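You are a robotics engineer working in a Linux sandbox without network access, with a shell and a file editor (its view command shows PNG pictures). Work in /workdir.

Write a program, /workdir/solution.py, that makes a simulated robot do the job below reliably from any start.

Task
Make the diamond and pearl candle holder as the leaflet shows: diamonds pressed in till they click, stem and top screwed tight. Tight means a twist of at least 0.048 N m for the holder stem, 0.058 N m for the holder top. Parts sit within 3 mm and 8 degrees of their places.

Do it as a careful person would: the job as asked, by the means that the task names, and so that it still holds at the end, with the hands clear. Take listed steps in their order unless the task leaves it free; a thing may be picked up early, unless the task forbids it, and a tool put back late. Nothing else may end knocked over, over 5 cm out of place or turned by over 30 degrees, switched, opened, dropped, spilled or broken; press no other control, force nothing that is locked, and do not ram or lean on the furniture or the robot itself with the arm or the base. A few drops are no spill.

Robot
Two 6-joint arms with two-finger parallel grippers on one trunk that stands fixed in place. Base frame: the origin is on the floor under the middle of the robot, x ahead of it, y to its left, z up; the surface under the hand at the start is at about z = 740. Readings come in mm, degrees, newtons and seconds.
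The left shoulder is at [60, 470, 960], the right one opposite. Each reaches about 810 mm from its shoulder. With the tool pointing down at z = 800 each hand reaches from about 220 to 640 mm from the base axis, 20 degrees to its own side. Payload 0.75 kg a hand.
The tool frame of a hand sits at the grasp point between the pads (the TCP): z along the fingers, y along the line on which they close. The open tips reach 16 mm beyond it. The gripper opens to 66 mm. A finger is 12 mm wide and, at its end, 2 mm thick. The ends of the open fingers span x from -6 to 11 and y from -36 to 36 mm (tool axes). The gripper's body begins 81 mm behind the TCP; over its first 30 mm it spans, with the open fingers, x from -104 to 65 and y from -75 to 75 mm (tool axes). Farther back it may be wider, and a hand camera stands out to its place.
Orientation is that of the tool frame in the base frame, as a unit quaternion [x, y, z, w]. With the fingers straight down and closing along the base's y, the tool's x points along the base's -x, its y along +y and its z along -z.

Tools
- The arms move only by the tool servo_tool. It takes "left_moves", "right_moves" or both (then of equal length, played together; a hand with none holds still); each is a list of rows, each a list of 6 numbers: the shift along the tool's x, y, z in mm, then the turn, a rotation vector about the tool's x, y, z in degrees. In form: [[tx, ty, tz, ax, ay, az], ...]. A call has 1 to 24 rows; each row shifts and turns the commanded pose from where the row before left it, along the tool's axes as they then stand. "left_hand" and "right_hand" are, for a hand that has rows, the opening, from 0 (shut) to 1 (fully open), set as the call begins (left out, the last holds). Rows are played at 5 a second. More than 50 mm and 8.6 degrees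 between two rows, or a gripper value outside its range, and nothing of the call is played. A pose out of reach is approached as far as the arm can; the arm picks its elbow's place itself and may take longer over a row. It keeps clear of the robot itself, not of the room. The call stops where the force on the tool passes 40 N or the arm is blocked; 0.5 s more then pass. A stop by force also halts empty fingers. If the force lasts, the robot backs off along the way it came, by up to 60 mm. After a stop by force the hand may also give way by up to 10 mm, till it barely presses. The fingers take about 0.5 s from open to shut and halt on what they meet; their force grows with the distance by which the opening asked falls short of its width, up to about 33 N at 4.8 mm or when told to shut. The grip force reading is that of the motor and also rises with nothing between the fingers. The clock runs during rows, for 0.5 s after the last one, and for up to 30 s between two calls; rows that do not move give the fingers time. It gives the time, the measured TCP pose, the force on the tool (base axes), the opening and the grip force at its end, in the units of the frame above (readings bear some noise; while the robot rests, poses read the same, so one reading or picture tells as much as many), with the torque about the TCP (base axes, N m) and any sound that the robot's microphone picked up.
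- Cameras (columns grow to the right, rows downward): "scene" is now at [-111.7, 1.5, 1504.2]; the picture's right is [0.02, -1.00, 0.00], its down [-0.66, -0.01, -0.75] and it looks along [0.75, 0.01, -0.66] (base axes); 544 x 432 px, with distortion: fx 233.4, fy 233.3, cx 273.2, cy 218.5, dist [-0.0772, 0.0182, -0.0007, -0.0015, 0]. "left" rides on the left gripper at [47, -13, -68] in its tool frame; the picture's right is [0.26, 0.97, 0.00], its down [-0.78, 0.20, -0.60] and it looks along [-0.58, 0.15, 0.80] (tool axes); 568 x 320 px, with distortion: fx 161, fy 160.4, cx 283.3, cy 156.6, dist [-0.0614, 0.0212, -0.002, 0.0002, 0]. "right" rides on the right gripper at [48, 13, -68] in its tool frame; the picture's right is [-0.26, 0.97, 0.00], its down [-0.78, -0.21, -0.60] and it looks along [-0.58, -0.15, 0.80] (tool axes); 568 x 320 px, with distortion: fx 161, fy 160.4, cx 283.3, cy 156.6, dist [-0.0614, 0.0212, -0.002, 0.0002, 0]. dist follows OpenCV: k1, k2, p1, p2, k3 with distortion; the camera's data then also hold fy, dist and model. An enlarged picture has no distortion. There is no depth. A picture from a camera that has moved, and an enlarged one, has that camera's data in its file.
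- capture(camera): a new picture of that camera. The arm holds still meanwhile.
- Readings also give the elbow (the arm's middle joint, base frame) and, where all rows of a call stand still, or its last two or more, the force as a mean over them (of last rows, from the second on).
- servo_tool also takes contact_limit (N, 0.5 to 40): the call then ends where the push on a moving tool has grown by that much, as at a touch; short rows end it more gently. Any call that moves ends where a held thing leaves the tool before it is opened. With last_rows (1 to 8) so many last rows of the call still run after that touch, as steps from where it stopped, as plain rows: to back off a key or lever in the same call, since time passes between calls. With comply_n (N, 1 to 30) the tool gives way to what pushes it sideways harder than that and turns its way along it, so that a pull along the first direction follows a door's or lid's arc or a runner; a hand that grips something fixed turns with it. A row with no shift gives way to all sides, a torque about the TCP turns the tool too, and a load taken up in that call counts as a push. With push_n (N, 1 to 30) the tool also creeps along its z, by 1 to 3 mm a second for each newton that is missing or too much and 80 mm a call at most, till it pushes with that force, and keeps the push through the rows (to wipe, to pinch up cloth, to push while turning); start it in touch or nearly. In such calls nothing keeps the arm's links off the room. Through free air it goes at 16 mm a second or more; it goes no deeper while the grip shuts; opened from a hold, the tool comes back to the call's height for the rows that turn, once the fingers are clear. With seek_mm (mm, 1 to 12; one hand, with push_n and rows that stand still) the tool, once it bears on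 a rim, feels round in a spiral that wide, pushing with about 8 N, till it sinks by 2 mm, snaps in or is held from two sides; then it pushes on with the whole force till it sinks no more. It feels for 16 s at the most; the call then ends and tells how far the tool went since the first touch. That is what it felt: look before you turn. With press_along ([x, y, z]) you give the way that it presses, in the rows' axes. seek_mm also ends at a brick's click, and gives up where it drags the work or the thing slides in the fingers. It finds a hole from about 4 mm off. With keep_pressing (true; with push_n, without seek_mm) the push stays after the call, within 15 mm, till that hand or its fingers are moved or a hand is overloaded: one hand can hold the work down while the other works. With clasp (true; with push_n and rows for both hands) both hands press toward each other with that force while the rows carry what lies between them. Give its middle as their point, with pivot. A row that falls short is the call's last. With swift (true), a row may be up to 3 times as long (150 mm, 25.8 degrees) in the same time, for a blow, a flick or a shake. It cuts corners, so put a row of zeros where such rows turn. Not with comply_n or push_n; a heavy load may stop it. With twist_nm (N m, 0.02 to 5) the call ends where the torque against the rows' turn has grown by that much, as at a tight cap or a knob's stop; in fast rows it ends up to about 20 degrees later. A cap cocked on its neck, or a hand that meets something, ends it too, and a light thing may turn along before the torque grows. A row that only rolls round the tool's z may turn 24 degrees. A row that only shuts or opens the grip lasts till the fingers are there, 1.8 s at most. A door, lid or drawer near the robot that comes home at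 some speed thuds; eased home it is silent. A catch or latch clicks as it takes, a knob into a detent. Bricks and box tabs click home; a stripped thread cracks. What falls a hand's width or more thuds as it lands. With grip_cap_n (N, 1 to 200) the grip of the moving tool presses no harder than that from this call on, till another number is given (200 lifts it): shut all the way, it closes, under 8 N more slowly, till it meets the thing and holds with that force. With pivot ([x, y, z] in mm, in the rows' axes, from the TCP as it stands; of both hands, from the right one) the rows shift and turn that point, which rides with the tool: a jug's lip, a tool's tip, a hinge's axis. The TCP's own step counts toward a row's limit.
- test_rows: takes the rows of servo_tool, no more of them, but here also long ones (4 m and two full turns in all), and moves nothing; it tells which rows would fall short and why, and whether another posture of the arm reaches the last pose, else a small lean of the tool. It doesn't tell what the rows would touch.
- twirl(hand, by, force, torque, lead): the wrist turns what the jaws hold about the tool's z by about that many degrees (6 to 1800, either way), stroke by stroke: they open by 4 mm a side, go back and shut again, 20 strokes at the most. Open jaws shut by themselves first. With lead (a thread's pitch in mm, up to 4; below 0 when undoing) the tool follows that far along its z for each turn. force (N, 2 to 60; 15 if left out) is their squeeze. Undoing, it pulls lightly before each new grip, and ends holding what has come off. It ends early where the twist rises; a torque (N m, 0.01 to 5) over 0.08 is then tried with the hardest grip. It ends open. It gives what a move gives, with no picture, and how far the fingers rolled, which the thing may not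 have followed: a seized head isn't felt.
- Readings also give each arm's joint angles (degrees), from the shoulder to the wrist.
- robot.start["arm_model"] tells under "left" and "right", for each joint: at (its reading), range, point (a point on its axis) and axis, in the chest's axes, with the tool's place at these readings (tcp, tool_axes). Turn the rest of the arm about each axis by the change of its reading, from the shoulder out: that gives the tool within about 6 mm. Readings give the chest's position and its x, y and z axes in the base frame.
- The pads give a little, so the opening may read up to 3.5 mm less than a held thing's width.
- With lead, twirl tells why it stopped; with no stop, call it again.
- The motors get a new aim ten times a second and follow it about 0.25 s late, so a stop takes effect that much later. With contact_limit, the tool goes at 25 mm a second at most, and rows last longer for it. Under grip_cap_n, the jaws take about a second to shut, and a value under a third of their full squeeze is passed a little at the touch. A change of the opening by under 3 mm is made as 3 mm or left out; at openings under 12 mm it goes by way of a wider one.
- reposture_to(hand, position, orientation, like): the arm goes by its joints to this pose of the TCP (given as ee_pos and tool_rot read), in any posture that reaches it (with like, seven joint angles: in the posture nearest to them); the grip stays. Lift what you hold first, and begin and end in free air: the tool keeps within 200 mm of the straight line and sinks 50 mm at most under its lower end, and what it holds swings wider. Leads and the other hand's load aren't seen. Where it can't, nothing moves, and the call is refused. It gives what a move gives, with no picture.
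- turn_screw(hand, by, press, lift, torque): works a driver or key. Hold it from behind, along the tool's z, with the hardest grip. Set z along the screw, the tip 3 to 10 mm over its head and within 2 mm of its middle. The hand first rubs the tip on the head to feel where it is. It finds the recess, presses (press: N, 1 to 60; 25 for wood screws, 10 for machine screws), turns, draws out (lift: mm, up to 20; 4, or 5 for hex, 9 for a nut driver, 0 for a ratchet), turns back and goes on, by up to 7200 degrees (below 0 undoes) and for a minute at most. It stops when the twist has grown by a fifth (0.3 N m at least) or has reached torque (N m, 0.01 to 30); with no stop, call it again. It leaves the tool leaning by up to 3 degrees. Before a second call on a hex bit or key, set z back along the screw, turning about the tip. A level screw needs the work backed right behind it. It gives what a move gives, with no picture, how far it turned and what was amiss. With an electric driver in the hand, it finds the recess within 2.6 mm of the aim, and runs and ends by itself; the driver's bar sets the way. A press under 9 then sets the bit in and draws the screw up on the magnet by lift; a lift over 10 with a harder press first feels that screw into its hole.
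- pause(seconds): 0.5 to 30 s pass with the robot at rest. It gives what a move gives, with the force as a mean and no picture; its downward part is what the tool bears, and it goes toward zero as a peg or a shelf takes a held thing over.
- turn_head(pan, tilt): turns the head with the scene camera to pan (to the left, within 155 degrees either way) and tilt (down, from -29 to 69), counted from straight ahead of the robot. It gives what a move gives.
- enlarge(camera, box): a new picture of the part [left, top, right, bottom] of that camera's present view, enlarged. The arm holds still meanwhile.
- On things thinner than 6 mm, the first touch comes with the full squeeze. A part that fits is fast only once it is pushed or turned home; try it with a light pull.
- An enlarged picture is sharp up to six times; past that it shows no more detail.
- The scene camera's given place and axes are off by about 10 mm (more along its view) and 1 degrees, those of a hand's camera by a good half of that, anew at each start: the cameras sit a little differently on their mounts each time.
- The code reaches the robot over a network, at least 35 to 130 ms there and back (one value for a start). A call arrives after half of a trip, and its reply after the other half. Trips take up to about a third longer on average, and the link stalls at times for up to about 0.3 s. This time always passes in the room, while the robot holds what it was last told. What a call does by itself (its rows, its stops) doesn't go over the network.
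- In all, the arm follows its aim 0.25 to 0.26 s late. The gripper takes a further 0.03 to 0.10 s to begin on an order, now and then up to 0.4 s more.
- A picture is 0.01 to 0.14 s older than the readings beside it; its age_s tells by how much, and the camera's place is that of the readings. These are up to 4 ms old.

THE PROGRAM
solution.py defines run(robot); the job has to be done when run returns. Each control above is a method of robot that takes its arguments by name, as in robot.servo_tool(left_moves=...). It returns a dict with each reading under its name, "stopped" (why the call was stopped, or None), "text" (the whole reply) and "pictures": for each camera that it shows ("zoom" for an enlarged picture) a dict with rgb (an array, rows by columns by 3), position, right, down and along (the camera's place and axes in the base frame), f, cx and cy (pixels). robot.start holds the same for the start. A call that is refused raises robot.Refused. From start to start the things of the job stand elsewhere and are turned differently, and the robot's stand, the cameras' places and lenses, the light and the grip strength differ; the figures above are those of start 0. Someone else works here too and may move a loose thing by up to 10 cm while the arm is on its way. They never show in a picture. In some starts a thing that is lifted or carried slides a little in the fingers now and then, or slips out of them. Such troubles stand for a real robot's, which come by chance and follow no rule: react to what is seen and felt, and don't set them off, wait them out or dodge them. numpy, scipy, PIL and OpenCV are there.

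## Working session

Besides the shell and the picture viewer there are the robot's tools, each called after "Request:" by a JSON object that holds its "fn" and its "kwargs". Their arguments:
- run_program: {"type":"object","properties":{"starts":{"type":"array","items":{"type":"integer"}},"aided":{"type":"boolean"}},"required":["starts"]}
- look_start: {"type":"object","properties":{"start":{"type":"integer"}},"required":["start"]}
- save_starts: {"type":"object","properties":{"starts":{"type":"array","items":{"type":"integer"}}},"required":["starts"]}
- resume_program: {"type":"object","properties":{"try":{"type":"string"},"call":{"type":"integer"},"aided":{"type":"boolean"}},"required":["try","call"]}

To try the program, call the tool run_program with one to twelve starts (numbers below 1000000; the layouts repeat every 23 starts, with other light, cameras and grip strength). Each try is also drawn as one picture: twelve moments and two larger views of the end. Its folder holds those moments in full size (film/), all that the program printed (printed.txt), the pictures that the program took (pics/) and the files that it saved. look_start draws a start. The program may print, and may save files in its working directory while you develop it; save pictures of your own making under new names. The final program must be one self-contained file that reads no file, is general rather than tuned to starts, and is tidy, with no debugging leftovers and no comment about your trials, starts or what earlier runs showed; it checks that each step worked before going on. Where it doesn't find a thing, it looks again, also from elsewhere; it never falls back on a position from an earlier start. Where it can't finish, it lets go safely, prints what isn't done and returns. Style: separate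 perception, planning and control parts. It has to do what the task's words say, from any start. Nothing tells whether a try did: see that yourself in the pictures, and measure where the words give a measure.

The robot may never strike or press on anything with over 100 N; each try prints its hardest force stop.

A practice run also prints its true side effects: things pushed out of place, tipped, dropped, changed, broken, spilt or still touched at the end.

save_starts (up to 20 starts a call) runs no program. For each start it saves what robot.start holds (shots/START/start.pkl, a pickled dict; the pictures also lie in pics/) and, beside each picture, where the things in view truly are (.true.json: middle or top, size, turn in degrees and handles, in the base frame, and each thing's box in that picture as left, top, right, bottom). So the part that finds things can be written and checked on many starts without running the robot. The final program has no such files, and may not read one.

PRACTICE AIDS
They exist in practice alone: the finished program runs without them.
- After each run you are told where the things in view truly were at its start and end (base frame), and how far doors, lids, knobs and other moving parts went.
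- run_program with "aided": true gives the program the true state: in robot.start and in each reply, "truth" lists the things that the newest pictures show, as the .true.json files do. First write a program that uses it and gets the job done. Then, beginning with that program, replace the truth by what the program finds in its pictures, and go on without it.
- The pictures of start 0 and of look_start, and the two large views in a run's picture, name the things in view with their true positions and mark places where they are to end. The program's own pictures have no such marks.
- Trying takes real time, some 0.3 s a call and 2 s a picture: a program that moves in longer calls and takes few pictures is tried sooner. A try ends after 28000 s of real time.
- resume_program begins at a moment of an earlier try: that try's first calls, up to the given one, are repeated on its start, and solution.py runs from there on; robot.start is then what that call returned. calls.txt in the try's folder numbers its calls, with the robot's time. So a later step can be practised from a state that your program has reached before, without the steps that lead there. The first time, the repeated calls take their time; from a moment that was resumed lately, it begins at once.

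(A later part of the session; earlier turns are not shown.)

```bash
cd /workdir; cat src/00_head.py src/15_hand.py src/22_parts.py src/40_routes.py
```

```text
"""Assembles the diamond and pearl candle holder."""

import math
from dataclasses import dataclass, field, replace
from functools import cached_property, lru_cache
from itertools import islice

import cv2
import numpy as np
from scipy.spatial.transform import Rotation

TABLE = 740.0
CHEST = 960.0
SIDES = ("left", "right")


# ======================================================================================
# The hand's own shape, in its tool frame
# ======================================================================================

OPENING = 66.0
TIP = 15.7
PAD_MIDDLE = 3.5
FINGERTIPS = np.array([4.2, 0.0, TIP])  # the middle of the shut fingers' end
# Cross sections of a finger: z, its span in x, and its span outward from half the opening.
FINGER = np.array([
    (-81.0, -22.0, 22.0, 6.0, 28.0),
    (-60.0, -28.0, 28.0, 6.0, 30.0),
    (-45.0, -23.0, 24.0, 6.0, 27.0),
    (-22.0, -14.3, 16.3, 3.8, 18.3),
    (TIP, -0.75, 9.2, -0.1, 1.65),
])


def finger_section(z):
    return [np.interp(z, FINGER[:, 0], FINGER[:, k]) for k in (1, 2, 3, 4)]


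def finger_distance(points, gap):
    """Approximate signed distance of points from the nearer finger."""
    x, y, z = points[..., 0], np.abs(points[..., 1]) - gap / 2, points[..., 2]
    low, high, inner, outer = finger_section(z)
    excess = np.stack([0.95 * np.maximum(low - x, x - high), np.maximum(inner - y, 0.94 * (y - outer)),
                       np.maximum(z - TIP, FINGER[0, 0] - z)])
    return np.linalg.norm(np.maximum(excess, 0), axis=0) + np.minimum(excess.max(0), 0)


def finger_ends(gap):
    """The two fingers' wedge-shaped ends as convex solids."""
    end = np.vstack([box(s[1:3], s[3:5] + gap / 2, s[:1]) for s in FINGER[-2:]])
    return [end, end * [1, -1, 1]]


@lru_cache(maxsize=64)
def hand_spheres(side, gap):
    """Spheres (x, y, z, radius) that stand for the hand in collision tests."""
    points = []
    for z in (TIP, 12, 8, 4, 0, -5, -10, -16, -23, -30, -40, -50, -60, -70):
        low, high, inner, outer = finger_section(z)
        points.append(box(np.linspace(low, high, 3 if z > -20 else 4), (gap / 2 + inner, gap / 2 + outer), (z,)))
    finger = np.vstack(points)
    groups = [
        (np.vstack([finger, finger * [1, -1, 1]]), 0.0),
        (box((-12, 12), (-62, -31, 0, 31, 62), (-98,)), 19.0),
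        (box((56,), (-15 if side == "left" else 15,), (-82,)), 22.0),
        (box((-80, -50), (0,), (-114,)), 32.0),
        (box((0,), (0,), (-135, -170, -205)), 48.0),
    ]
    return np.vstack([np.c_[p, np.full(len(p), r)] for p, r in groups])


# ======================================================================================
# The things of the job
# ======================================================================================


@dataclass(eq=False)
class Stand:
    name: str
    half: tuple

    @cached_property
    def shape(self):
        x, y, z = self.half
        return Shape([box((-x, x), (-y, y), (0, 2 * z))], contrast=1, spacing=4.0)

    def solid(self, T):
        return Solid(shifted(T, Z * self.half[2]), self.half)


DIAMOND_STAND = Stand("diamond stand", (84.65, 79.65, 7.5))
PEARL_STAND = Stand("pearl stand", (99.6, 99.6, 6.0))
STANDS = (DIAMOND_STAND, PEARL_STAND)
STAND_HOLES = box((-55, -5, 5, 55), (-52, 0, 52), (15,))  # of the diamond stand, whichever way round it is


@dataclass(eq=False)
class Kind:
    """A kind of part: a body of revolution whose z axis points up in the finished holder."""

    name: str
    shape: Shape
    bulk: list
    rests: tuple  # tilts of its axis in which it stays on a table
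    leans: tuple  # other tilts in which it may be found
    width: float  # the opening that the fingers read when they hold it
    grips: tuple  # where to hold it, best first: a height on its axis and a depth along the tool's z
    slant: float  # how far the hand may lean to mount it
    squeeze: float = 200.0
    hue: str = ""
    two_ended: bool = False
    ball: bool = False

    @cached_property
    def spheres(self):
        return np.vstack([solid.spheres() for solid in self.bulk])

    @cached_property
    def radius(self):
        return float((np.linalg.norm(self.spheres[:, :3], axis=1) + self.spheres[:, 3]).max())

    def height(self, tilt):
        """Of its origin over the plane on which it lies with that tilt."""
        return float((self.spheres[:, 3] - self.spheres[:, :3] @ heading(0, tilt)).max())

    def orientations(self, step):
        """Ways in which it may lie, so close together that its far end moves by about `step` between them."""
        if self is FOOT:
            return [rotation(Z * spin) for spin in np.arange(0, 60, math.degrees(step / RING))]
        steps = 2 * np.pi * self.radius / step
        return [turn_onto(Z, heading(azimuth, tilt)) for tilt in self.rests + self.leans
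                for azimuth in np.linspace(0, 360, 1 + int(steps * heading(0, tilt)[0]), False)]


RING = 31.0
SOCKETS = circle(RING, 0, 6)[:, :2]
DIAMOND_PROFILE = np.array([(5.5, 9.85), (9.7, 7.3), (11, 4.5), (11, -2.85), (7.95, -6.5), (3.75, -11)])
CROWN = 10.5  # a little over the top of a diamond that has yet to be pressed in
PEARL_PROFILE = [(12 * math.cos(a), 12 * math.sin(a)) for a in np.linspace(-1.03, 1.03, 11)]

FOOT = Kind(
    "holder foot",
    Shape([lathe([(47.2, 0), (50.35, 4), (47.1, 8)], 48)],
          [Rim(r, 17.5, 1, tuple(c)) for c in SOCKETS for r in (8.75, 6.45)] + [Rim(8.8, 17.5, 1), Rim(5.7, 17.5, 1)],
          spacing=1.5),
    [rod(50, 0, 8)] + [rod(8.8, 7, 17.5, centre=c) for c in [(0, 0), *SOCKETS]],
    rests=(0,), leans=(), width=16.6, grips=(), slant=0)
DIAMOND = Kind(
    "diamond",
    Shape([lathe(DIAMOND_PROFILE, 10), lathe([(3.5, -11), (3.5, -16.4), (2.9, -17)], 16)],
          [Rim(2.9, -17, -1), Rim(5.3, 9.85, 1)], spacing=0.7, quiet=2.5),
    [rod(10.6, -9.4, 9.9, 8.5), rod(3.5, -17, -8)],
    rests=(63, 90, 180), leans=(0, 30, 115, 140), width=20.0, grips=((0.8, 8), (0.8, 10), (0.8, 11.5)), slant=34,
    ball=True)
SET_DIAMOND = replace(DIAMOND, shape=Shape([lathe(DIAMOND_PROFILE[:-1] * [0.98, 1], 24)]))  # whatever its spin
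STEM = Kind(
    "holder stem",
    Shape([lathe([(9.05, -37), (9.05, -27.1)], 24), lathe([(3.9, -27.1), (3.9, 43.5), (2.9, 44.5)], 16)],
          [Rim(9.05, -27.1, 1), Rim(2.9, 44.5, 1)], spacing=1.0),
    [rod(3.9, -44.5, 44.5), rod(9, -37, -27)],
    rests=(94,), leans=(0, 9, 80, 105), width=6.7, grips=((24, 8), (24, 12), (10, 12.5)), slant=66)
WHITE_PEARL = Kind(
    "white pearl",
    Shape([lathe(PEARL_PROFILE)], [Rim(5.8, 10.3 * face, face, inset=0.5) for face in (1, -1)], spacing=0.8),
    [rod(11.7, -10.3, 10.3, 9)],
    rests=(0, 67, 90), leans=(22, 45), width=21.8, grips=((0, 8), (0, 10), (0, 11.5)), slant=32, hue="cream",
    two_ended=True, ball=True)
PINK_PEARL = replace(WHITE_PEARL, name="pink pearl", hue="pink")
PEARLS = (WHITE_PEARL, PINK_PEARL)
TOP = Kind(
    "holder top",
    Shape([lathe([(23, -3.7), (23, 23.5)], 40)],
          [Rim(23, 23.5, 1), Rim(20.6, 23.5, 1), Rim(21, -4.5, 1), Rim(26.4, -6, 1), Rim(8.2, -10.7, 1),
           Rim(4.25, -10.7, 1)]),
    [rod(8.3, -24, -7), rod(26.4, -7, -3.7), rod(23, -4, 24)],
    rests=(0, 45, 97, 180), leans=(20, 65), width=45.1, grips=((14, 6), (14, 10), (10, 10)), slant=30, squeeze=15)
BAND = Kind(
    "pearl band",
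    Shape([lathe([(25.8, -6.5), (28.3, -4.5), (28.3, 4.5), (25.8, 6.5)], 40)],
          [Rim(23.7, 6.5, 1), Rim(23.7, -6.5, 1), Rim(23.7, 6.5, -1), Rim(23.7, -6.5, -1)]),
    [rod(28.3, -6.7, 6.7, bore=23.7)],
    rests=(0,), leans=(10, 20, 30, 90), width=55.9, grips=((0, 9), (0, 10.5), (0, 12)), slant=22, squeeze=12,
    hue="cream", two_ended=True)
CANDLE = Kind(
    "candle",
    Shape([lathe([(17.2, -19.75), (18, -19), (18, 19), (17.2, 19.75)], 40), lathe([(1.5, 21), (4, 26), (0.6, 35)], 12)],
          [Rim(17.2, 19.75, 1), Rim(17.2, -19.75, -1)], spacing=1.0),
    [rod(18, -19.75, 19.75), rod(4, 19, 35)],
    rests=(0, 90), leans=(20, 45, 70, 110), width=34.8, grips=((16, 12), (8, 10), (0, 10)), slant=22, squeeze=12,
    hue="purple")


@dataclass(eq=False)
class Part:
    kind: Kind
    T: np.ndarray

    @property
    def position(self):
        return self.T[:3, 3]

    @property
    def axis(self):
        return self.T[:3, 2]

    def moved(self, T):
        return Part(self.kind, T @ self.T)

    def solids(self, padding=0.0):
        return [solid.moved(self.T, padding) for solid in self.kind.bulk]

    def spheres(self):
        return np.c_[transform(self.T, self.kind.spheres[:, :3]), self.kind.spheres[:, 3]]

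    def lowest(self):
        spheres = self.spheres()
        return float((spheres[:, 2] - spheres[:, 3]).min())

    def outline(self, margin=0.0):
        """Points whose convex hull holds the part."""
        spheres = self.spheres()
        return np.vstack([spheres[:, :3] + way * (spheres[:, 3:] + margin) for way in (X, Y, Z, -X, -Y, -Z)])


@dataclass(eq=False)
class Seat(Part):
    """A part's place in the foot's frame."""

    mouth: float  # height at which the part's lower end first meets the holder
    proud: float  # how far above its place the part is let go

    @property
    def entry(self):
        """How far above its place the part first meets the holder."""
        return self.mouth + self.kind.height(0) - self.T[2, 3]


DIAMOND_SEATS = [Seat(DIAMOND, pose(position=(*centre, 26.5)), 17.5, 1.3) for centre in SOCKETS]
STEM_SEAT, *PEARL_SEATS, TOP_SEAT, BAND_SEAT, CANDLE_SEAT = (
    Seat(kind, pose(position=Z * height), mouth, proud) for kind, height, mouth, proud in (
        (STEM, 54.2, 17.5, 3.8),
        (WHITE_PEARL, 38.0, 99.0, 1.5),
        (PINK_PEARL, 59.0, 99.0, 1.5),
        (WHITE_PEARL, 80.0, 99.0, 1.5),
        (TOP, 114.0, 99.0, 3.7),
        (BAND, 117.0, 138.0, 1.5),
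        (CANDLE, 129.75, 138.0, 1.2),
    ))
SEATS = [*DIAMOND_SEATS, STEM_SEAT, *PEARL_SEATS, TOP_SEAT, BAND_SEAT, CANDLE_SEAT]  # in the leaflet's order


@dataclass
class Thread:
    """How a part is screwed on."""

    running: np.ndarray  # where its origin lies in the tool's frame while it is run home
    tightening: np.ndarray  # and while it is tightened, for which the stem is held by its collar
    width: float  # the opening that the fingers read in that second grip
    gap: float  # the opening between strokes
    squeeze: float
    push: float  # keeps the foot from turning along
    snug: float  # the twist, in N m, at which its tightening goes over to small steps


THREADS = {
    STEM: Thread(np.array([PAD_MIDDLE, 0, 21]), np.array([4.0, 0, -17.5]), 16.6, 24, 200, 12, 0.07),
    TOP: Thread(np.array([0.0, 0, 21]), np.array([0.0, 0, 21]), 45.1, 60, 20, 10, 0.09),
}
PITCH = 1.25
# Twists at the wrist, in N m: of a part that has run home, the least that counts as tight, and the one aimed at.
# The last two allow for the wrist's own friction on top of what the task asks.
SEATED, TIGHT, FIRM = 0.05, 0.11, 0.15


@dataclass
class Scene:
    """What is known to be on the table."""

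    stands: dict
    walls: list
    foot: Part = None
    displaced: bool = False  # the foot has been found in a new place, and it is not yet known which way round
    mounted: dict = field(default_factory=dict)  # for each seat that is taken, how far its part has yet to go down
    loose: list = field(default_factory=list)
    pegs: list = field(default_factory=list)
    dismissed: list = field(default_factory=list)  # parts that a closer look did not bear out
    misses: list = field(default_factory=list)  # tool poses of grasps that have failed

    def fittings(self):
        """The mounted parts, in the foot's frame."""
        return [Part(seat.kind, shifted(seat.T, Z * max(proud, 0))) for seat, proud in self.mounted.items()]

    def holder(self):
        return [self.foot] + [part.moved(self.foot.T) for part in self.fittings()] if self.foot else []

    def solids(self, without=(), padding=3.0):
        parts = [part for part in self.loose if part not in without]
        holder = [] if self.foot in without else self.holder()
        return (self.walls + self.pegs + [stand.solid(T) for stand, T in self.stands.items()]
                + [solid for part in parts for solid in part.solids(padding)]
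                + [solid for part in holder for solid in part.solids()])

    def level(self, point):
        """Height of the table or stand under a point."""
        tops = [TABLE + 2 * stand.half[2] for stand, T in self.stands.items()
                if np.all(np.abs(transform(inverse(T), point)[:2]) < stand.half[:2])]
        return max(tops, default=TABLE)

    def room(self, points, without=()):
        """How far some points are from the nearest thing."""
        return np.min([solid.distance(points) for solid in self.solids(without)], axis=0)

    def ruled_out(self, part):
        """Whether a part that seems to be there has been looked at, or reached for, in vain before."""
        phantoms = [other.position for other in self.dismissed if other.kind is part.kind]
        return (any(math.dist(place, part.position) < 12 for place in phantoms)
                or sum(math.dist(T[:3, 3], part.position) < 30 for T in self.misses) > 2)

    def misses_like(self, T):
        steps = [difference(T, other) for other in self.misses]
        return sum(np.linalg.norm(step[:3]) < 25 and np.linalg.norm(step[3:]) < 15 for step in steps)

    def place(self, seat):
        return transform(self.foot.T, seat.position)

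    def occupy(self, seat):
        self.mounted[seat] = seat.proud if seat.kind in THREADS else 0.0

    def taken_seats(self, kind):
        return [seat for seat in self.mounted if seat.kind is kind]

    def free_seats(self, kind):
        return [seat for seat in SEATS if seat.kind is kind and seat not in self.mounted]


# ======================================================================================
# Planning: free space and routes
# ======================================================================================


# The robot's own base, and the room to either side of it, where walls may stand.
BOUNDS = [Solid(pose(position=(0, 0, TABLE)), (195, 900, 105)),
          *[Solid(pose(position=(450, y, TABLE + 300)), (500, 100, 300)) for y in (-720, 720)]]
BARELY = 1.0  # the least margin, in degrees, with which a posture is used


def cheapest(options, extra, slack=0.0):
    """The best, or within `slack` of it, of some (cost, option) pairs once a slower further cost is added."""
    best = math.inf, None
    for cost, option in sorted(options, key=lambda pair: pair[0]):
        if cost + slack >= best[0]:
            break
        best = min(best, (cost + extra(option), option), key=lambda pair: pair[0])
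    return best


def clearance(spheres, T, solids):
    """How far spheres that ride with the pose T are from the table and from some solids."""
    centres, radii = transform(T, spheres[:, :3]), spheres[:, 3]
    least = float((centres[:, 2] - radii).min()) - TABLE
    for solid in solids:
        if np.linalg.norm(solid.T[:3, 3] - T[:3, 3]) - np.linalg.norm(solid.half) - solid.padding < 260 + least:
            least = min(least, float((solid.distance(centres) - radii).min()))
    return least


def posture(kinematics, T, margin=6.0):
    """Joint angles for a pose, if they keep away from the limits and from a straight wrist or elbow."""
    q = kinematics.solve(T) if kinematics.stretch(T) < 598 - 3 * margin else None
    if q is None or q[4] < 6 + 2 * margin or abs(q[3]) > 115 or kinematics.margin(q) < margin:
        return None
    return q


def raised(kinematics, q, height):
    """The posture with the tool at least that high, drawn in toward the shoulder if need be."""
    T = kinematics.forward(q)
    if T[2, 3] >= height:
        return q
    inward = unit((kinematics.shoulder - T[:3, 3]) * [1, 1, 0])
    for drawn in range(0, 200, 15):
        above = posture(kinematics, shifted(T, Z * (height - T[2, 3]) + inward * drawn))
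        if above is not None and np.abs(above - q).max() < 90:
            return above
    return q - [0, math.degrees((height - T[2, 3]) / 500), 0, 0, 0, 0]


def joint_path(kinematics, corners, step=40.0, turn=7.5):
    """Joint angles, one for each row, through some postures."""
    path = []
    for a, b in zip(corners, corners[1:]):
        poses = [kinematics.forward(a + (b - a) * s) for s in np.linspace(0, 1, 7)]
        moves = [difference(B, A) for A, B in zip(poses, poses[1:])]
        count = math.ceil(6 * max(max(np.linalg.norm(m[3:]) / step, np.linalg.norm(m[:3]) / turn) for m in moves))
        path += [a + (b - a) * k / count for k in range(1, count + 1)]
    return path


def plan_route(kinematics, start, goal, spheres, solids, margin=22.0):
    """The shortest of a few routes that keeps its distance, or failing that the safest of them."""
    ends = [kinematics.forward(q) for q in (start, goal)]
    rooms = [clearance(spheres, T, solids) for T in ends]

    def shortfall(q):
        T = kinematics.forward(q)
        near_ends = [room - 1.5 + 0.2 * math.dist(T[:3, 3], end[:3, 3]) for room, end in zip(rooms, ends)]
        return min(margin, *near_ends) - clearance(spheres, T, solids)

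    options = []
    for height in (0, 70, 100, 130, 165, 200, 250):
        corners = [start] + [raised(kinematics, q, TABLE + height) for q in (start, goal)] + [goal]
        worst = max(map(shortfall, joint_path(kinematics, corners, 15.0, 7.5)), default=0.0)
        options.append((max(worst, 0.0) + height / 1000, corners))
        if worst <= 0:
            break
    return joint_path(kinematics, min(options, key=lambda option: option[0])[1])


def tool_orientations(tilts, step):
    """Orientations with the tool pointing down or leaning by the given angles, in all directions and spins."""
    return [turn_onto(-Z, -heading(lean, tilt)) @ rotation([0, 0, spin]) @ DOWNWARD
            for tilt in tilts for lean in (range(0, 360, 45) if tilt else [0]) for spin in range(0, 360, step)]


VIEW_ORIENTATIONS = tool_orientations((0, 15, 30, 45), 20)
# Directions in the tool frame in which the hand's camera sees past or between the open fingers.
SIGHT_LINES = unit([(-0.18, 0, 1), (-0.42, 0, 1), (-0.72, 0, 1)])


def viewpoints(arm, point, distance, solids, cost, room=14.0, lines=SIGHT_LINES):
    """Postures that have a point at that distance from the hand's camera, with the directions of view.

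    They come in the order of `cost`, a function of the posture and the direction.
    """
    eye, options = arm.calibration.mount(arm.side)[:3, 3], []
    for line in lines:
        aim = (eye + line * distance) * [1, 0, 1]
        for R in VIEW_ORIENTATIONS:
            T, direction = pose(R, point - R @ aim), R @ unit(aim - eye)
            if direction[2] < -0.45 and T[2, 3] > TABLE + TIP + room:
                q = posture(arm.kinematics, T)
                if q is not None:
                    options.append((cost(q, direction), T, q, direction))
    for _, T, q, direction in sorted(options, key=lambda option: option[0]):
        if clearance(hand_spheres(arm.side, OPENING), T, solids) > room:
            yield q, direction


def plan_view(arm, points, slope, distance, avoid, screens, solids):
    """The posture and direction from which to look at some points, past some screens and not along `avoid`."""
    middle, now = (points.min(0) + points.max(0)) / 2, arm.joints
    distance += np.linalg.norm(points - middle, axis=1).max() * 0.8
    core = middle + box((-12, 0, 12), (-12, 0, 12), (0, 8))

    def cost(q, direction):
        apart = min((angle_between(direction, other) for other in avoid), default=45)
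        return 0.1 * effort(q, now) + abs(angle_between(direction, -Z) - slope) + 2 * max(45 - apart, 0)

    def extra(way):
        whole = arm.outlook(arm.kinematics.forward(way[0]))
        if not whole.contains(whole.project(points), 6).all():
            return math.inf
        return 60 * blocked(whole.eye, core, screens).mean()

    for farther in (0, 50, 110):
        ways = islice(viewpoints(arm, middle, distance + farther, solids, cost), 60)
        if way := cheapest([(cost(*way), way) for way in ways], extra)[1]:
            return way
    return None


def effort(a, b):
    """A measure, in degrees, of how far apart two postures are."""
    return float(np.linalg.norm((a - b) * [1.5, 1.5, 1.2, 0.7, 0.7, 0.5]))
```

```bash
cd /workdir; cat src/60_rig.py src/90_job.py
```

```text
# ======================================================================================
# Control: getting about and looking
# ======================================================================================


class Trouble(Exception):
    """A step did not go as planned and may be tried afresh."""


def check(reply, doing):
    if reply["stopped"]:
        raise Trouble(f"{doing}: {reply['stopped']}")


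class Rig:
    """Both arms and all cameras, with what is known about them and about the table."""

    def __init__(self, robot):
        self.robot, self.link, self.calibration = robot, Link(robot), Calibration(robot.start)
        self.arms = [Arm(self.link, side, self.calibration) for side in SIDES]
        self.scene, self.search = Scene({}, BOUNDS), None

    def arms_for(self, point):
        return sorted(self.arms, key=lambda arm: np.linalg.norm(point - arm.kinematics.shoulder))

    def go(self, arm, q, gap=None, solids=None):
        """Takes an arm to a posture, keeping the hand and what it holds away from things."""
        if q is None:
            raise Trouble(f"a pose is out of the {arm.side} arm's reach")
        narrows = gap is not None and gap < arm.gap
        spheres = arm.spheres(gap if narrows else arm.gap)
        route = plan_route(arm.kinematics, arm.joints, q, spheres, solids or self.scene.solids())
        check(arm.follow(route, gap if narrows else None), f"moving the {arm.side} arm")
        if gap is not None and abs(gap - arm.gap) > 2:
            arm.set_gap(gap, 2)

    def swing(self, arm, q):
        """Takes an arm to a posture the direct way."""
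        if q is None:
            raise Trouble(f"a pose is out of the {arm.side} arm's reach")
        check(arm.follow(joint_path(arm.kinematics, [arm.joints, q])), f"turning the {arm.side} wrist")

    def park(self, arm, solids=None):
        q = posture(arm.kinematics, pose(DOWNWARD, (290, 470 * arm.sign, 990)))
        if effort(q, arm.joints) > 8:
            self.go(arm, q, None if arm.held else OPENING, solids)

    def use(self, arm):
        """Gets the other arm out of this one's way."""
        for other in self.arms:
            if other is not arm:
                self.park(other)
        return arm

    def overview(self):
        """A picture of the whole table."""
        for arm in self.arms:
            self.park(arm)
        whole = self.calibration.place(View(self.robot.capture(camera="scene")["pictures"]["scene"], "scene"))
        replies = [self.robot.enlarge(camera="scene", box=zoom_box(whole, tile)) for tile in TILES]
        return overhead(whole, [self.calibration.place(View(r["pictures"]["zoom"], "scene")) for r in replies])

    def survey(self):
        """Finds the stands, the foot and the loose parts anew."""
        scene, view = self.scene, self.overview()
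        trace_view(view)
        if leaflet := find_leaflet(view):
            scene.walls = [*BOUNDS, leaflet]
        for stand, fit in find_stands(view).items():
            place = view.on_plane(view.project(fit.T[:3, 3]), TABLE)
            if np.linalg.norm(place - scene.stands[stand][:3, 3]) > 6:
                trace("STAND MOVED", stand.name, place - scene.stands[stand][:3, 3])
                scene.stands[stand] = flattened(pose(fit.T[:3, :3], place))
        search = self.search = Search(view, scene)
        known = scene.foot and measure_holder(view, scene.foot.T, scene.fittings(), turn=9)
        found = search.best(FOOT)[1]
        found = found and measure_holder(view, found.T, scene.fittings(), turn=180 if scene.mounted else 30)
        trace("holder", *[fit and (round(fit.support, 2), fit.T[:3, 3]) for fit in (known, found)])
        if found and (not known or found.support > known.support + 0.08):
            scene.foot, scene.displaced = Part(FOOT, flattened(found.T)), True
        elif known:
            scene.foot.T = flattened(known.T)
        else:
            raise Trouble("the foot is not in sight")
        scene.loose = search.loose_parts([arm.held.kind for arm in self.arms if arm.held])
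        scene.pegs = search.pegs()

    def face(self, arm, points, slope, distance=110.0, avoid=(), screens=()):
        """Aims the hand's camera at some points, at that angle from the vertical, and returns the direction."""
        way = plan_view(arm, points, slope, distance, avoid, screens, self.scene.solids())
        if way is None:
            raise Trouble(f"the {arm.side} hand cannot get a close view")
        self.go(arm, way[0], None if arm.held else OPENING)
        return way[1]

    def look_at(self, points, screens=()):
        """Two close views of some points, from above and from the side."""
        arm, views, directions = self.use(self.arms_for(points.mean(0))[0]), [], []
        for slope in (10, 40):
            directions.append(self.face(arm, points, slope, 100, directions, screens))
            views.append(arm.zoom(points))
        return views

    def search_holder(self, kind):
        """Looks for a part that has come to lie on the holder, where the head's camera cannot tell it."""
        scene = self.scene
        places = [scene.place(seat) + Z * min(seat.entry, 15) for seat in scene.free_seats(kind)[:1]]
        places += list(transform(scene.foot.T, circle(RING, 27, 6)))
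        views = self.look_at(np.vstack([Part(kind, pose(position=place)).outline(12) for place in places]))
        fit = max((measure_part(views, Part(kind, pose(position=place)), scene) for place in places),
                  key=lambda fit: fit.merit)
        part = Part(kind, fit.T)
        trace_fit("onholder " + kind.name, fit, part, views)
        if fit.support > 1.15 * SURE and not scene.ruled_out(part):
            yield part

    def sweep(self, kind):
        """Looks over the whole table with the hands' cameras and yields whatever may be a part of some kind."""
        scene, spots = self.scene, box(range(270, 760, 120), range(-540, 541, 120), (TABLE + 10,))
        screens = [solid for part in scene.holder() for solid in part.solids()]
        for spot in sorted(spots, key=lambda spot: math.dist(spot, scene.foot.position) + 90 * (spot[1] < 0)):
            arm, tile = self.use(self.arms_for(spot)[0]), spot + circle(85, 0, 12)
            if way := plan_view(arm, tile, 0, 170, (), screens, scene.solids()):
                self.go(arm, way[0], OPENING)
                search = Search(arm.zoom(tile), scene)
                trace_view(search.view)
                for part in scene.holder() + [part for part in scene.loose if part.kind is not kind]:
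                    search.account_for(part)
                yield from search.candidates(kind, 1)

    def calibrate(self):
        """Finds the errors of all cameras and joints from pictures of the fingers and the two stands."""
        self.link.call("turn_head", pan=0, tilt=48)
        self.calibration.sightings.clear()
        view, scene = self.overview(), self.scene
        if leaflet := find_leaflet(view):
            scene.walls = [*BOUNDS, replace(leaflet, padding=25.0)]
        fits = find_stands(view)
        if len(fits) < len(STANDS):
            raise Trouble("a stand is not in sight")
        seen = {stand: inverse(view.T) @ fit.T for stand, fit in fits.items()}
        for stand, fit in fits.items():
            self.calibration.add_landmark(stand, fit.T)
        for stand in fits:
            self.calibration.add(view, stand, fit_shape([view], stand.shape, view.T @ seen[stand], LOOSE, (2, 1.5)))
        stem = rod(85, 0, 100).moved(self.calibration.landmark(DIAMOND_STAND))
        solids = scene.walls + [Solid(pose(position=(620, 0, TABLE)), (340, 700, 68)), stem]
        for arm in self.arms:
            self.sight_fingers(arm, view, solids)
            nearest = min(STANDS, key=lambda stand: np.linalg.norm(fits[stand].T[:3, 3] - arm.kinematics.shoulder))
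            self.sight_stand(arm, nearest, solids)
            self.park(arm, solids)
        scene.stands = {stand: self.calibration.landmark(stand) for stand in STANDS}
        trace("residuals", [round(float(np.linalg.norm(self.calibration.residual(s))), 1) for s in self.calibration.sightings])

    def sight_fingers(self, arm, table, solids):
        """Looks at the hand's own fingertips where bare table lies behind them."""
        tips, eye = box((-8, 3, 14), (-50, -40, -28, 28, 40, 50), (-10, 5, 22)), self.calibration.mount(arm.side)[:3, 3]
        light = cv2.erode(np.minimum(table.gray / np.median(table.gray), 1), disc(12))

        def darkness(T):
            camera, rays = transform(T, eye), (tips - eye) @ T[:3, :3].T
            return -sample(light, table.project(camera + rays * (TABLE - camera[2]) / rays[:, 2:])[None]).mean()

        poses = [pose(rotation(Z * yaw) @ DOWNWARD, (x, y * arm.sign, 862))
                 for x in (300, 350, 400) for y in range(150, 500, 60) for yaw in range(0, 360, 30)]
        fits = []
        for T in sorted(poses, key=darkness):
            q = posture(arm.kinematics, T)
            if q is None or clearance(hand_spheres(arm.side, OPENING), T, solids) < 20:
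                continue
            self.go(arm, q, OPENING, solids)
            view = arm.zoom(transform(arm.pose, box((0,), (-52, 52), (-15, 30))))
            shape, doubt = Fingertips(view.gap), self.calibration.doubt(view, None, self.calibration.covariance)
            fit = locate(view, shape, view.hand, doubt, 0.5, in_plain_sight)
            fit = fit_shape([view], shape, fit.T, LOOSE, (0.6, 0.5), in_plain_sight)
            trace("fingers", arm.side, round(fit.support, 2), fit.count, difference(fit.T, view.hand))
            fits.append((fit.support * (np.linalg.norm(difference(fit.T, view.hand)[:3]) < 4.5), fit, view))
            if fits[-1][0] > 0.95 or len(fits) == 5:
                break
        support, fit, view = max(fits, key=lambda entry: entry[0], default=(0, None, None))
        if support < 0.8:
            raise Trouble(f"the {arm.side} hand's fingers were not made out")
        self.calibration.add(view, None, fit)

    def sight_stand(self, arm, stand, solids, wanted=8):
        """Looks at a stand from postures that differ as much as they can, until enough of the looks agree."""
        calibration, tried, unseen = self.calibration, [], self.calibration.covariance
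        options = [q for distance in (280, 200) for q, direction in viewpoints(
            arm, calibration.landmark(stand)[:3, 3], distance, solids, lambda q, _: effort(q, arm.read_joints),
            22.0, SIGHT_LINES[:1]) if direction[2] < -0.6]
        while options and calibration.agreeing(arm.side) < wanted and len(tried) < 2 * wanted:
            tried.append(max(options, key=lambda q: min((effort(q, other) for other in tried), default=0)))
            self.go(arm, tried[-1], OPENING, solids)
            T = calibration.landmark(stand)
            view = arm.zoom(transform(T, stand.shape.solids[0] * (1.2 if len(tried) > 1 else 1.6)))
            doubt = calibration.doubt(view, stand, (unseen + calibration.covariance) / 2)
            fit = locate(view, stand.shape, T, doubt, 1.5)
            fit = fit_shape([view], stand.shape, fit.T, LOOSE, (2, 1.5))
            trace("stand", arm.side, round(fit.support, 2), fit.count, difference(fit.T, T))
            if fit.support > 0.55 and fit.count > 70:
                calibration.add(view, stand, fit)
            if len(tried) >= wanted:
                calibration.review()
        if calibration.agreeing(arm.side) < wanted / 2:
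            raise Trouble(f"the {arm.side} hand's camera did not make out the {stand.name}")
# ======================================================================================
# The job
# ======================================================================================

ATTEMPTS = 14  # for each step of the leaflet
FAILURES = (Trouble, ArithmeticError, LookupError, ValueError, cv2.error)  # also of a fit that has nothing to go by


class Job:
    """Works through the leaflet's steps, and starts a step afresh when something goes wrong in it."""

    def __init__(self, robot):
        self.rig, self.failures = Rig(robot), (*FAILURES, robot.Refused)
        self.worker, self.scene, self.link = Worker(self.rig), self.rig.scene, self.rig.link
        self.fast = set()  # the seats whose parts are checked and fast; diamonds are counted by their clicks instead
        self.unheard = 0  # diamonds that were pressed again and again without a click
        self.attempts = self.wants = 0  # in this step: how often it was begun, and a part was sought in vain
        self.missing = False  # a part has gone missing that may have fallen into its seat

    def run(self):
        fewest = len(SEATS)
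        while self.to_do() and self.attempts < ATTEMPTS:
            trace_step(self)
            self.attempts += 1
            try:
                self.mount(self.to_do()[0])
            except self.failures as trouble:
                print("Trying again:", trouble)
                trace_trouble(trouble)
                self.clear_hands(keep=self.attempts % 2 == 1)
            if len(self.to_do()) < fewest:
                fewest, self.attempts, self.wants = len(self.to_do()), 0, 0
        self.clear_hands()
        undone = ["a diamond's click"] * self.unheard + [kind.name for kind in self.to_do()]
        print("Not done: " + ", ".join(undone) if undone else "The candle holder is made.")

    def to_do(self):
        """The kinds of the parts that are not yet fast, in the leaflet's order."""
        diamonds = min(self.link.clicks + self.unheard, len(self.scene.taken_seats(DIAMOND)))
        return [seat.kind for seat in SEATS[diamonds:] if seat not in self.fast]

    def unsure(self, kind):
        """The taken seats of some kind whose parts are not known to be fast, the latest first."""
        seats = [seat for seat in reversed(self.scene.taken_seats(kind)) if seat not in self.fast]
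        return [] if kind is DIAMOND and self.link.clicks + self.unheard >= len(seats) else seats

    def clear_hands(self, keep=False):
        """Gets both hands out of the way, and empty unless they may keep a part that is needed next."""
        needed = [kind for kind in self.to_do()[:1] if keep and not self.unsure(kind)]
        for arm in self.rig.arms:
            self.link.known.clear()
            try:
                if arm.held:
                    self.link.call("pause", seconds=1.5)
                if arm.held and not arm.holds():
                    arm.held, self.missing = None, math.dist(arm.pose[:2, 3], self.scene.foot.position[:2]) < 60
                elif arm.held and arm.held.kind not in needed:
                    self.worker.set_down(arm)
                self.rig.park(arm)
            except self.failures as trouble:
                print("While clearing the hands:", trouble)
                trace_trouble(trouble)

    def mount(self, kind):
        """One step of the leaflet."""
        self.find_holder()
        missing, self.missing = self.missing, False
        if missing and kind is not DIAMOND and not self.unsure(kind):
            self.scene.occupy(self.scene.free_seats(kind)[0])
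        if not self.unsure(kind):
            self.put_in(kind)
        for seat in self.unsure(kind):
            if self.unsure(kind):
                self.fasten(self.rig.use(self.arm_for(seat)), seat)
        if self.unsure(kind):
            if self.attempts < ATTEMPTS / 2:
                raise Trouble("a diamond has not clicked")
            self.unheard += 1

    def find_holder(self):
        """Looks over the table, and brings the holder to where it can be worked on."""
        if not self.scene.stands:
            self.rig.calibrate()
        self.rig.survey()
        if not workable(self.scene.foot.position, self.rig.arms[0].kinematics.shoulder):
            self.clear_hands()
            self.worker.tow()
        elif self.scene.displaced:
            self.worker.inspect_holder(min(self.rig.arms, key=Arm.holds), 20)

    def fasten(self, arm, seat):
        """Checks a part that has been put in, and presses or screws it home."""
        self.check_place(arm, seat)
        if seat.kind is DIAMOND:
            self.worker.press_home(arm, seat)
            return
        if seat.kind in THREADS:
            self.worker.screw(arm, seat)
            self.scene.mounted[seat] = 0.0
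            if self.worker.height_on_holder(arm, seat, 2.0) is None:
                self.scene.occupy(seat)
                raise Trouble(f"the {seat.kind.name} is not fully screwed down")
        self.fast.add(seat)

    def check_place(self, arm, seat):
        """Makes sure that a part is on its seat."""
        mounted, loose_fit = self.scene.mounted, seat.kind in THREADS or seat.kind is DIAMOND
        height = self.worker.height_on_holder(arm, seat, 2.8 + seat.proud * loose_fit)
        if height is None:
            del mounted[seat]
            raise Trouble(f"the {seat.kind.name} is not in its place")
        if seat.kind in THREADS and abs(height - mounted[seat]) > 2.0:
            mounted[seat] = float(np.clip(height, 0, seat.proud))

    def arm_for(self, seat):
        """Of the arms that reach a seat well, the one that is nearer to it now."""
        place = self.scene.place(seat)
        return min(self.rig.arms, key=lambda arm: np.linalg.norm(arm.pose[:3, 3] - place)
                   + 30 * max(np.linalg.norm((place - arm.kinematics.shoulder)[:2]) - 570, 0))

    def take(self, part, planners=(plan_grasp, plan_any_grasp)):
        """Picks up a part with the arm that does so best, and returns that arm; None if neither can."""
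        for plan in planners:
            for arm in self.rig.arms_for(part.position):
                _, grasp = plan(arm, part, self.scene)
                trace("grasp", plan.__name__, arm.side, round(_, 1), grasp and np.r_[angle_between(grasp.tool[:3, 2], -Z), angle_between(grasp.held.axis, -Z), grasp.held.position, grasp.gap].round())
                if grasp is not None:
                    self.worker.pick(arm, part, grasp)
                    return arm
        return None

    def fetch(self, kind):
        """Picks up a loose part of some kind, wherever one can be had, and returns the arm that holds it."""
        scene, rig = self.scene, self.rig
        surveyed = sorted((part for part in scene.loose if part.kind is kind), key=lambda part: part.position[0])
        sources = [surveyed, rig.search.candidates(kind, 3, LEAST_SHARE / 4)]
        sources.insert(0 if self.attempts > 1 and kind.ball else 2, rig.search_holder(kind))
        for source in sources + [rig.sweep(kind)] * (self.wants % 4 == 2):
            awkward = []
            for part in source:
                if not self.worker.inspect(part):
                    scene.loose = [other for other in scene.loose if other is not part]
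                    scene.dismissed.append(part)
                elif part.kind is kind:
                    if arm := self.take(part, (plan_grasp,)):
                        return arm
                    awkward.append(part)
            for part in awkward:
                if arm := self.take(part):
                    return arm
        scene.dismissed, scene.misses, self.wants = [], [], self.wants + 1
        self.missing = self.wants % 4 == 2
        raise Trouble(f"no {kind.name} is to be had")

    def way_in(self, arm):
        """The seat and tool pose for the part in a hand; None if it has to be taken differently first."""
        seats = self.scene.free_seats(arm.held.kind)[:None if arm.held.kind is DIAMOND else 1]
        return plan_mount(arm, arm.held, seats, self.scene)[1] if mountable(arm.held) else None

    def put_in(self, kind):
        """Brings a part to its seat, turning it upright on the table first if need be."""
        arm = next(filter(Arm.holds, self.rig.arms), None) or self.fetch(kind)
        for _ in range(5):
            way = self.way_in(arm)
            self.worker.examine(arm, arm.pose if way is None else way[1])
            if way := self.way_in(arm):
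                self.worker.insert(arm, *way)
                return
            part = self.worker.set_down(arm)
            arm = self.worker.inspect(part) and self.take(part)
            if not arm:
                break
        raise Trouble(f"the {kind.name} could not be turned upright")


def run(robot):
    Job(robot).run()
```

```bash
cd /workdir; cat src/70_handling.py
```

```text
# ======================================================================================
# Control: taking, putting down and mounting
# ======================================================================================


class Worker:
    """Handles the parts, and checks after each move that it did what it was meant to."""

    def __init__(self, rig):
        self.rig, self.link, self.scene = rig, rig.link, rig.scene
        self.probing = 0.0  # the direction in which to try next when a part bears on a rim

    def inspect(self, part):
        """Measures a roughly placed part from close by; tells whether it is there."""
        sure, support = SURE if part.kind is DIAMOND else 1.2 * SURE, 0.0
        for _ in range(2):
            views = self.rig.look_at(part.outline(20), self.scene.solids([part], 0))
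            fit = measure_part(views, part, self.scene)
            trace_fit("inspect " + part.kind.name, fit, part, views)
            if fit.support > max(support, SURE / 2):
                support, part.T = fit.support, fit.T
                part.kind = recognise(views, part)
            if not SURE / 2 < support < sure + 0.12:
                break
        return support > sure

    def inspect_holder(self, arm, slope, avoid=()):
        """Measures the holder from close by, at that angle from the vertical; returns the direction of view."""
        outline = np.vstack([part.outline() for part in self.scene.holder()])
        direction = self.rig.face(self.rig.use(arm), outline, slope, 80, avoid)
        self.measure_holder(arm, 180 if self.scene.displaced else 15)
        return direction

    def measure_holder(self, arm, turn=3.0):
        """Looks where the holder stands now, stepping aside if need be; it may have turned by so much."""
        scene, start, shifts, fits = self.scene, arm.pose, [], []
        while len(shifts) < 2 and not any(fit.support > 1.05 * SURE for fit in fits):
            if (shift := plan_sighting(arm, start, scene, shifts)) is None:
                break
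            shifts.append(shift)
            if shift.any():
                check(arm.move(shifted(start, shift), 14), "looking at the holder")
            view = arm.zoom(np.vstack([part.outline(9) for part in scene.holder()]))
            screens, parts = [arm.held.moved(view.hand)] if arm.held else [], scene.fittings()
            fits.append(measure_holder(view, scene.foot.T, parts, screens, 15, turn))
            if parts and fits[-1].support < SURE:  # the latest part may not be where it was put
                screens.append(parts.pop().moved(scene.foot.T))
                fits.append(measure_holder(view, scene.foot.T, parts, screens, 15, turn))
            trace_fit("  holder" + (f" aside {shift}" if shift.any() else ""), fits[-1], scene.foot, [view])
            if shift.any():
                check(arm.move(start, 14), "looking at the holder")
        fit = max(fits, key=lambda fit: fit.support)
        if fit.support < 0.85 * SURE:
            raise Trouble("the holder is no longer where it was")
        scene.foot.T, scene.displaced = fit.T, False

    def examine(self, arm, T):
        """Looks how the part lies between the fingers, on the way to the tool pose T."""
        self.rig.go(self.rig.use(arm), plan_showing(arm, T, self.scene))
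        held = arm.held
        view = arm.zoom(transform(arm.pose, held.outline(8)))
        fit = measure_held(view, held)
        trace_fit("  held", fit, held, [view], view.hand)
        if not arm.holds() or fit.support < 0.7 * SURE:
            raise Trouble(f"the {held.kind.name} is not seen between the fingers")
        arm.held = upright_in_hand(Part(held.kind, fit.T))

    def reach(self, arm, T, doing, back=Z, tolerance=3.5):
        """Comes straight onto a pose; goes back if something is in the way."""
        start = arm.pose
        reply = arm.aim(T, FINGERTIPS, 2.0, unit(back), 3)
        miss = arm.miss(T, FINGERTIPS)
        trace("  reach", doing, miss, reply["stopped"])
        if reply["stopped"] or np.linalg.norm(miss) > tolerance:
            arm.move(start)
            raise Trouble(f"{doing}: {reply['stopped'] or 'something is in the way'}")

    def shut(self, arm, squeeze, least, most):
        """Closes the fingers and tells whether they hold something of about the expected width."""
        arm.set_gap(0, 5 if squeeze > 40 else 8, grip_cap_n=squeeze)
        trace("  shut", arm.gap)
        return least - 3.5 < arm.gap < most + 3.5

    def grip(self, arm, grasp, T):
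        """Comes onto the tool pose T and shuts the fingers there."""
        kind = grasp.held.kind
        self.scene.misses.append(T)
        self.reach(arm, T, f"reaching for the {kind.name}", grasp.back)
        if not self.shut(arm, kind.squeeze, kind.width, max(kind.width, grasp.gap - 6)):
            arm.set_gap(grasp.gap, 3)
            arm.move(shifted(arm.pose, grasp.back))
            raise Trouble(f"the fingers missed the {kind.name}")
        self.scene.misses.pop()

    def let_go(self, arm, kind, rise):
        arm.set_gap(release_gap(kind, arm.gap), 3)
        arm.held = None
        arm.rise(rise)

    def approach(self, arm, grasp):
        self.rig.go(self.rig.use(arm), posture(arm.kinematics, shifted(grasp.tool, grasp.back), BARELY), grasp.gap)

    def pick(self, arm, part, grasp):
        """Takes a part after a last look at it, and lifts it."""
        self.approach(arm, grasp)
        view = arm.zoom(part.outline(7))
        fit = confirm_part(view, part)
        trace_fit("  confirm", fit, part, [view])
        if fit.support < 0.7 * SURE:
            raise Trouble(f"the {part.kind.name} is no longer where it was")
        shift = fit.T[:3, 3] - part.position
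        part.T = shifted(part.T, shift)
        self.grip(arm, grasp, shifted(grasp.tool, shift))
        arm.held = settled(upright_in_hand(part.moved(inverse(arm.pose))))
        self.scene.loose = [other for other in self.scene.loose if other is not part]
        lift = grasp.back
        if math.dist(part.position[:2], self.scene.foot.position[:2]) < 15:
            lift = Z * (max(other.outline()[:, 2].max() for other in self.scene.holder()) - part.lowest() + HOVER)
        check(arm.move(shifted(arm.pose, lift), 6.0), f"lifting the {part.kind.name}")

    def tow(self):
        """Slides the foot, which is too heavy for the fingers to lift, to where both hands reach it."""
        foot, arms = self.scene.foot, self.rig.arms_for(self.scene.foot.position)
        self.inspect_holder(arms[0], 20)
        for arm in arms:
            places = plan_slide(arm, self.scene)
            _, grasp = plan_tow(arm, places, self.scene)
            trace("tow", arm.side, _)
            if grasp is not None:
                break
        else:
            raise Trouble("there is no way to take hold of the foot")
        planned = foot.T
        self.approach(arm, grasp)
        self.measure_holder(arm)
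        self.grip(arm, grasp, foot.T @ inverse(planned) @ grasp.tool)
        start = arm.pose
        reply = arm.follow(arm.solve(sliding_poses(arm, start, foot.position, places)))
        trace("  towed", reply["stopped"], arm.gap, reply[arm.side + "_force"])
        foot.T = flattened(arm.pose @ inverse(start) @ foot.T)
        arm.ease()
        self.let_go(arm, grasp.held.kind, 35)
        check(reply, "sliding the foot")
        self.measure_holder(arm, 27)

    def set_down(self, arm):
        """Leaves the held part on the table, as near to upright as the hand can put it, and returns it."""
        kind, spots, solids = arm.held.kind, free_spots(arm, self.scene), self.scene.solids()
        T = plan_rest(arm, arm.held, spots, solids)[1]
        T = plan_release(arm, spots, solids) if T is None else T
        if T is None:
            raise Trouble(f"there is no way to put the {kind.name} down")
        self.rig.go(self.rig.use(arm), posture(arm.kinematics, shifted(T, Z * 35), BARELY))
        self.reach(arm, T, f"putting the {kind.name} down", tolerance=14.0)
        part = arm.held.moved(arm.pose)
        self.let_go(arm, kind, 35)
        self.scene.loose.append(part)
        return part

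    def insert(self, arm, seat, T):
        """Lowers the held part onto its seat and lets it go there."""
        kind, travel = seat.kind, seat.entry - seat.proud
        self.rig.go(self.rig.use(arm), posture(arm.kinematics, shifted(T, Z * (travel + HOVER)), BARELY))
        self.measure_holder(arm)
        clicks = self.link.clicks
        goal = self.feel_way(arm, upright_over(T, arm.held, self.scene.place(seat) + Z * seat.proud), travel)
        if kind is DIAMOND:
            self.click(arm, arm.held.position, clicks)
        elif kind in THREADS:
            arm.press(3, arm.held.position, 2)
        else:
            arm.move(goal, 5.0)
        trace_truth("  down", arm, goal)
        arm.ease()
        self.scene.occupy(seat)
        self.let_go(arm, kind, travel + HOVER)

    def feel_way(self, arm, T, travel):
        """Gets the held part past its seat's rim, trying beside T if need be; returns the pose to go on to."""
        kind, enough, most = arm.held.kind, min(0.55 * travel, 3.5), math.inf
        if kind in THREADS:  # it sinks in so little that the rim's height has to be felt first
            rim = self.enter(arm, shifted(T, 6.5 * unit(T[:3, 1] * [1, 1, 0])), travel)
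            T, most = shifted(T, -Z * np.clip(rim, -4, 4)), travel + 2.2
            if not self.withdraw(arm):
                return T
        for aside in (0, 1.7, 2.1):
            self.probing += 137.5
            goal = shifted(T, heading(self.probing) * aside)
            depth = self.enter(arm, goal, travel)
            if enough < depth < most or not self.withdraw(arm):
                return goal
            if depth >= most:
                break
        arm.rise(HOVER)
        raise Trouble(f"the {kind.name} does not go into its place")

    def withdraw(self, arm):
        """Draws the held part back from its seat; tells whether it came, which it doesn't once a thread has it."""
        level = arm.pose[2, 3]
        arm.rise(9)
        caught = arm.held.kind in THREADS and arm.pose[2, 3] - level < 3.5
        trace("  withdrawn", round(arm.pose[2, 3] - level, 1), caught)
        if caught:
            arm.ease()
        return not caught

    def enter(self, arm, T, travel):
        """Takes the held part the first millimetres of its way to T; tells how far it got past the rim."""
        held = arm.held
        end = held.position - held.axis * held.kind.height(0)
        check(arm.aim(shifted(T, Z * (travel + 2.5)), end, 0.8), f"bringing the {held.kind.name} to its place")
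        trace_truth("  over", arm, shifted(T, Z * (travel + 2.5)), end)
        reply = arm.move(shifted(T, Z * (travel - (2.2 if held.kind in THREADS else 6.5))), 4.6)
        trace_truth("  in", arm, shifted(T, Z * travel), end)
        chamfered = held.kind in THREADS or held.kind is DIAMOND and 1.0 < travel - arm.miss(T, end)[2] < 4.5
        if chamfered and not reply["stopped"]:
            reply = arm.press(8, held.position, 3)
            trace_truth("  funnel", arm, shifted(T, Z * travel), end)
        return -math.inf if reply["stopped"] else travel - arm.miss(T, end)[2]

    def click(self, arm, point, clicks):
        """Leans on a diamond with a point of the tool, harder and harder, until more than so many have clicked."""
        start = arm.pose
        for more, rows in ((15, 5), (6, 3), (6, 3), (6, 3)):
            if self.link.clicks > clicks or arm.miss(start, point)[2] < -5:
                break
            reply = arm.press(more, point, rows, 3)
            trace("  press", more, reply[arm.side + "_force"], arm.miss(start, point), self.link.clicks)
            if reply["stopped"]:
                break

    def press_home(self, arm, seat):
        """Presses on a diamond that stands in its socket with the fingers' ends."""
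        _, T = plan_press(arm, self.scene.place(seat) + Z * CROWN, self.scene.solids())
        if T is None:
            raise Trouble("a diamond is out of reach")
        self.rig.go(arm, posture(arm.kinematics, shifted(T, Z * 22), BARELY), STRADDLE)
        self.measure_holder(arm)
        T[:3, 3] = self.scene.place(seat) + Z * CROWN - T[:3, :3] @ FINGERTIPS
        clicks = self.link.clicks
        self.reach(arm, T, "reaching for a diamond")
        self.click(arm, FINGERTIPS, clicks)
        arm.rise(25)

    def height_on_holder(self, arm, seat, most):
        """Looks, if need be from several sides, for a part up to so far above its seat; its height or None."""
        directions = []
        for slope in (50, 35, 55):
            directions.append(self.inspect_holder(arm, slope, directions))
            parts = self.scene.holder()
            expected = parts.pop(1 + list(self.scene.mounted).index(seat))
            view = arm.zoom(expected.outline(8))
            fit = confirm_part(view, expected, parts, (0.6, 0.6, 3.0))
            trace_fit("  sits", fit, expected, [view])
            height = fit.T[2, 3] - self.scene.place(seat)[2]
            if fit.support > 1.1 * SURE and fit.count > 60 and -2.5 < height < most:
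                return height
        return None

    def screw(self, arm, seat):
        """Turns a part that stands on its thread, stroke by stroke, until it has run home, and tightens it."""
        kind, thread, scene, stops = seat.kind, THREADS[seat.kind], self.scene, 0
        clear = Z * (kind.height(180) - thread.running[2] + TIP + 12)

        def running_pose():
            return wound_back(arm, scene.place(seat) + Z * max(scene.mounted[seat], 0), thread.running)

        self.rig.go(arm, posture(arm.kinematics, shifted(running_pose(), clear), BARELY), thread.gap)
        try:
            for _ in range(9):
                proud = scene.mounted[seat]
                if stops > 1 or stops and proud < 0.5 or kind is STEM and proud < -0.3:
                    if self.tighten(arm, seat):
                        return
                    stops, scene.mounted[seat] = 0, max(proud, 0.5)
                else:
                    self.measure_holder(arm)
                    self.grip_thread(arm, kind, running_pose(), kind.width)
                    stopped = self.twist(arm, seat, thread.running, STROKE, 7.5, SEATED) == math.inf
                    stops = stops + 1 if stopped else 0
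                arm.set_gap(thread.gap, 3)
                check(arm.rise(running_pose()[2, 3] + 14 - arm.pose[2, 3]), f"leaving the {kind.name}")
                self.rig.swing(arm, posture(arm.kinematics, shifted(running_pose(), Z * 14), BARELY))
            raise Trouble(f"the {kind.name} does not get tight")
        finally:
            arm.set_gap(thread.gap, 3)
            arm.rise(max(shifted(running_pose(), clear)[2, 3] - arm.pose[2, 3], 10))

    def tighten(self, arm, seat):
        """Turns on a part that has run home until the wrist feels a firm twist; tells whether it is tight."""
        kind, thread, scene = seat.kind, THREADS[seat.kind], self.scene
        if kind is STEM:
            check(arm.move(shifted(between_diamonds(arm, scene, seat), Z * 24)), "reaching for the stem's collar")
        self.measure_holder(arm)
        T = between_diamonds(arm, scene, seat) if kind is STEM else wound_back(arm, scene.place(seat), thread.running)
        self.grip_thread(arm, kind, T, thread.width)
        if self.twist(arm, seat, thread.tightening, 90, 2.5, thread.snug) < TIGHT:
            return False
        felt = 0.0
        for _ in range(5):
            felt = max(felt, self.twist(arm, seat, thread.tightening, 7, 2.5, 2 * FIRM))
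            if felt >= FIRM:
                break
        return felt >= TIGHT

    def grip_thread(self, arm, kind, T, width):
        self.reach(arm, T, f"reaching for the {kind.name}", tolerance=4.0)
        if not self.shut(arm, THREADS[kind].squeeze, width, width):
            raise Trouble(f"the fingers missed the {kind.name}")

    def twist(self, arm, seat, grip, angle, step, limit):
        """One stroke with a gripped part. Returns the twist felt at its end, infinite if the limit has ended it."""
        arm.press(THREADS[seat.kind].push, grip, 2, 1)
        reply, stroke = arm.turn_about(grip, angle, step, twist_nm=limit)
        self.scene.mounted[seat] -= PITCH * stroke / 360
        trace_turn(f"  stroke {stroke:.0f} {self.scene.mounted[seat]:.2f}", arm, reply)
        arm.ease()
        self.scene.foot.T[:2, 3] = transform(arm.pose, grip)[:2]
        return math.inf if "torque" in (reply["stopped"] or "") else reply[arm.side + "_wrist_torque"][2]
```

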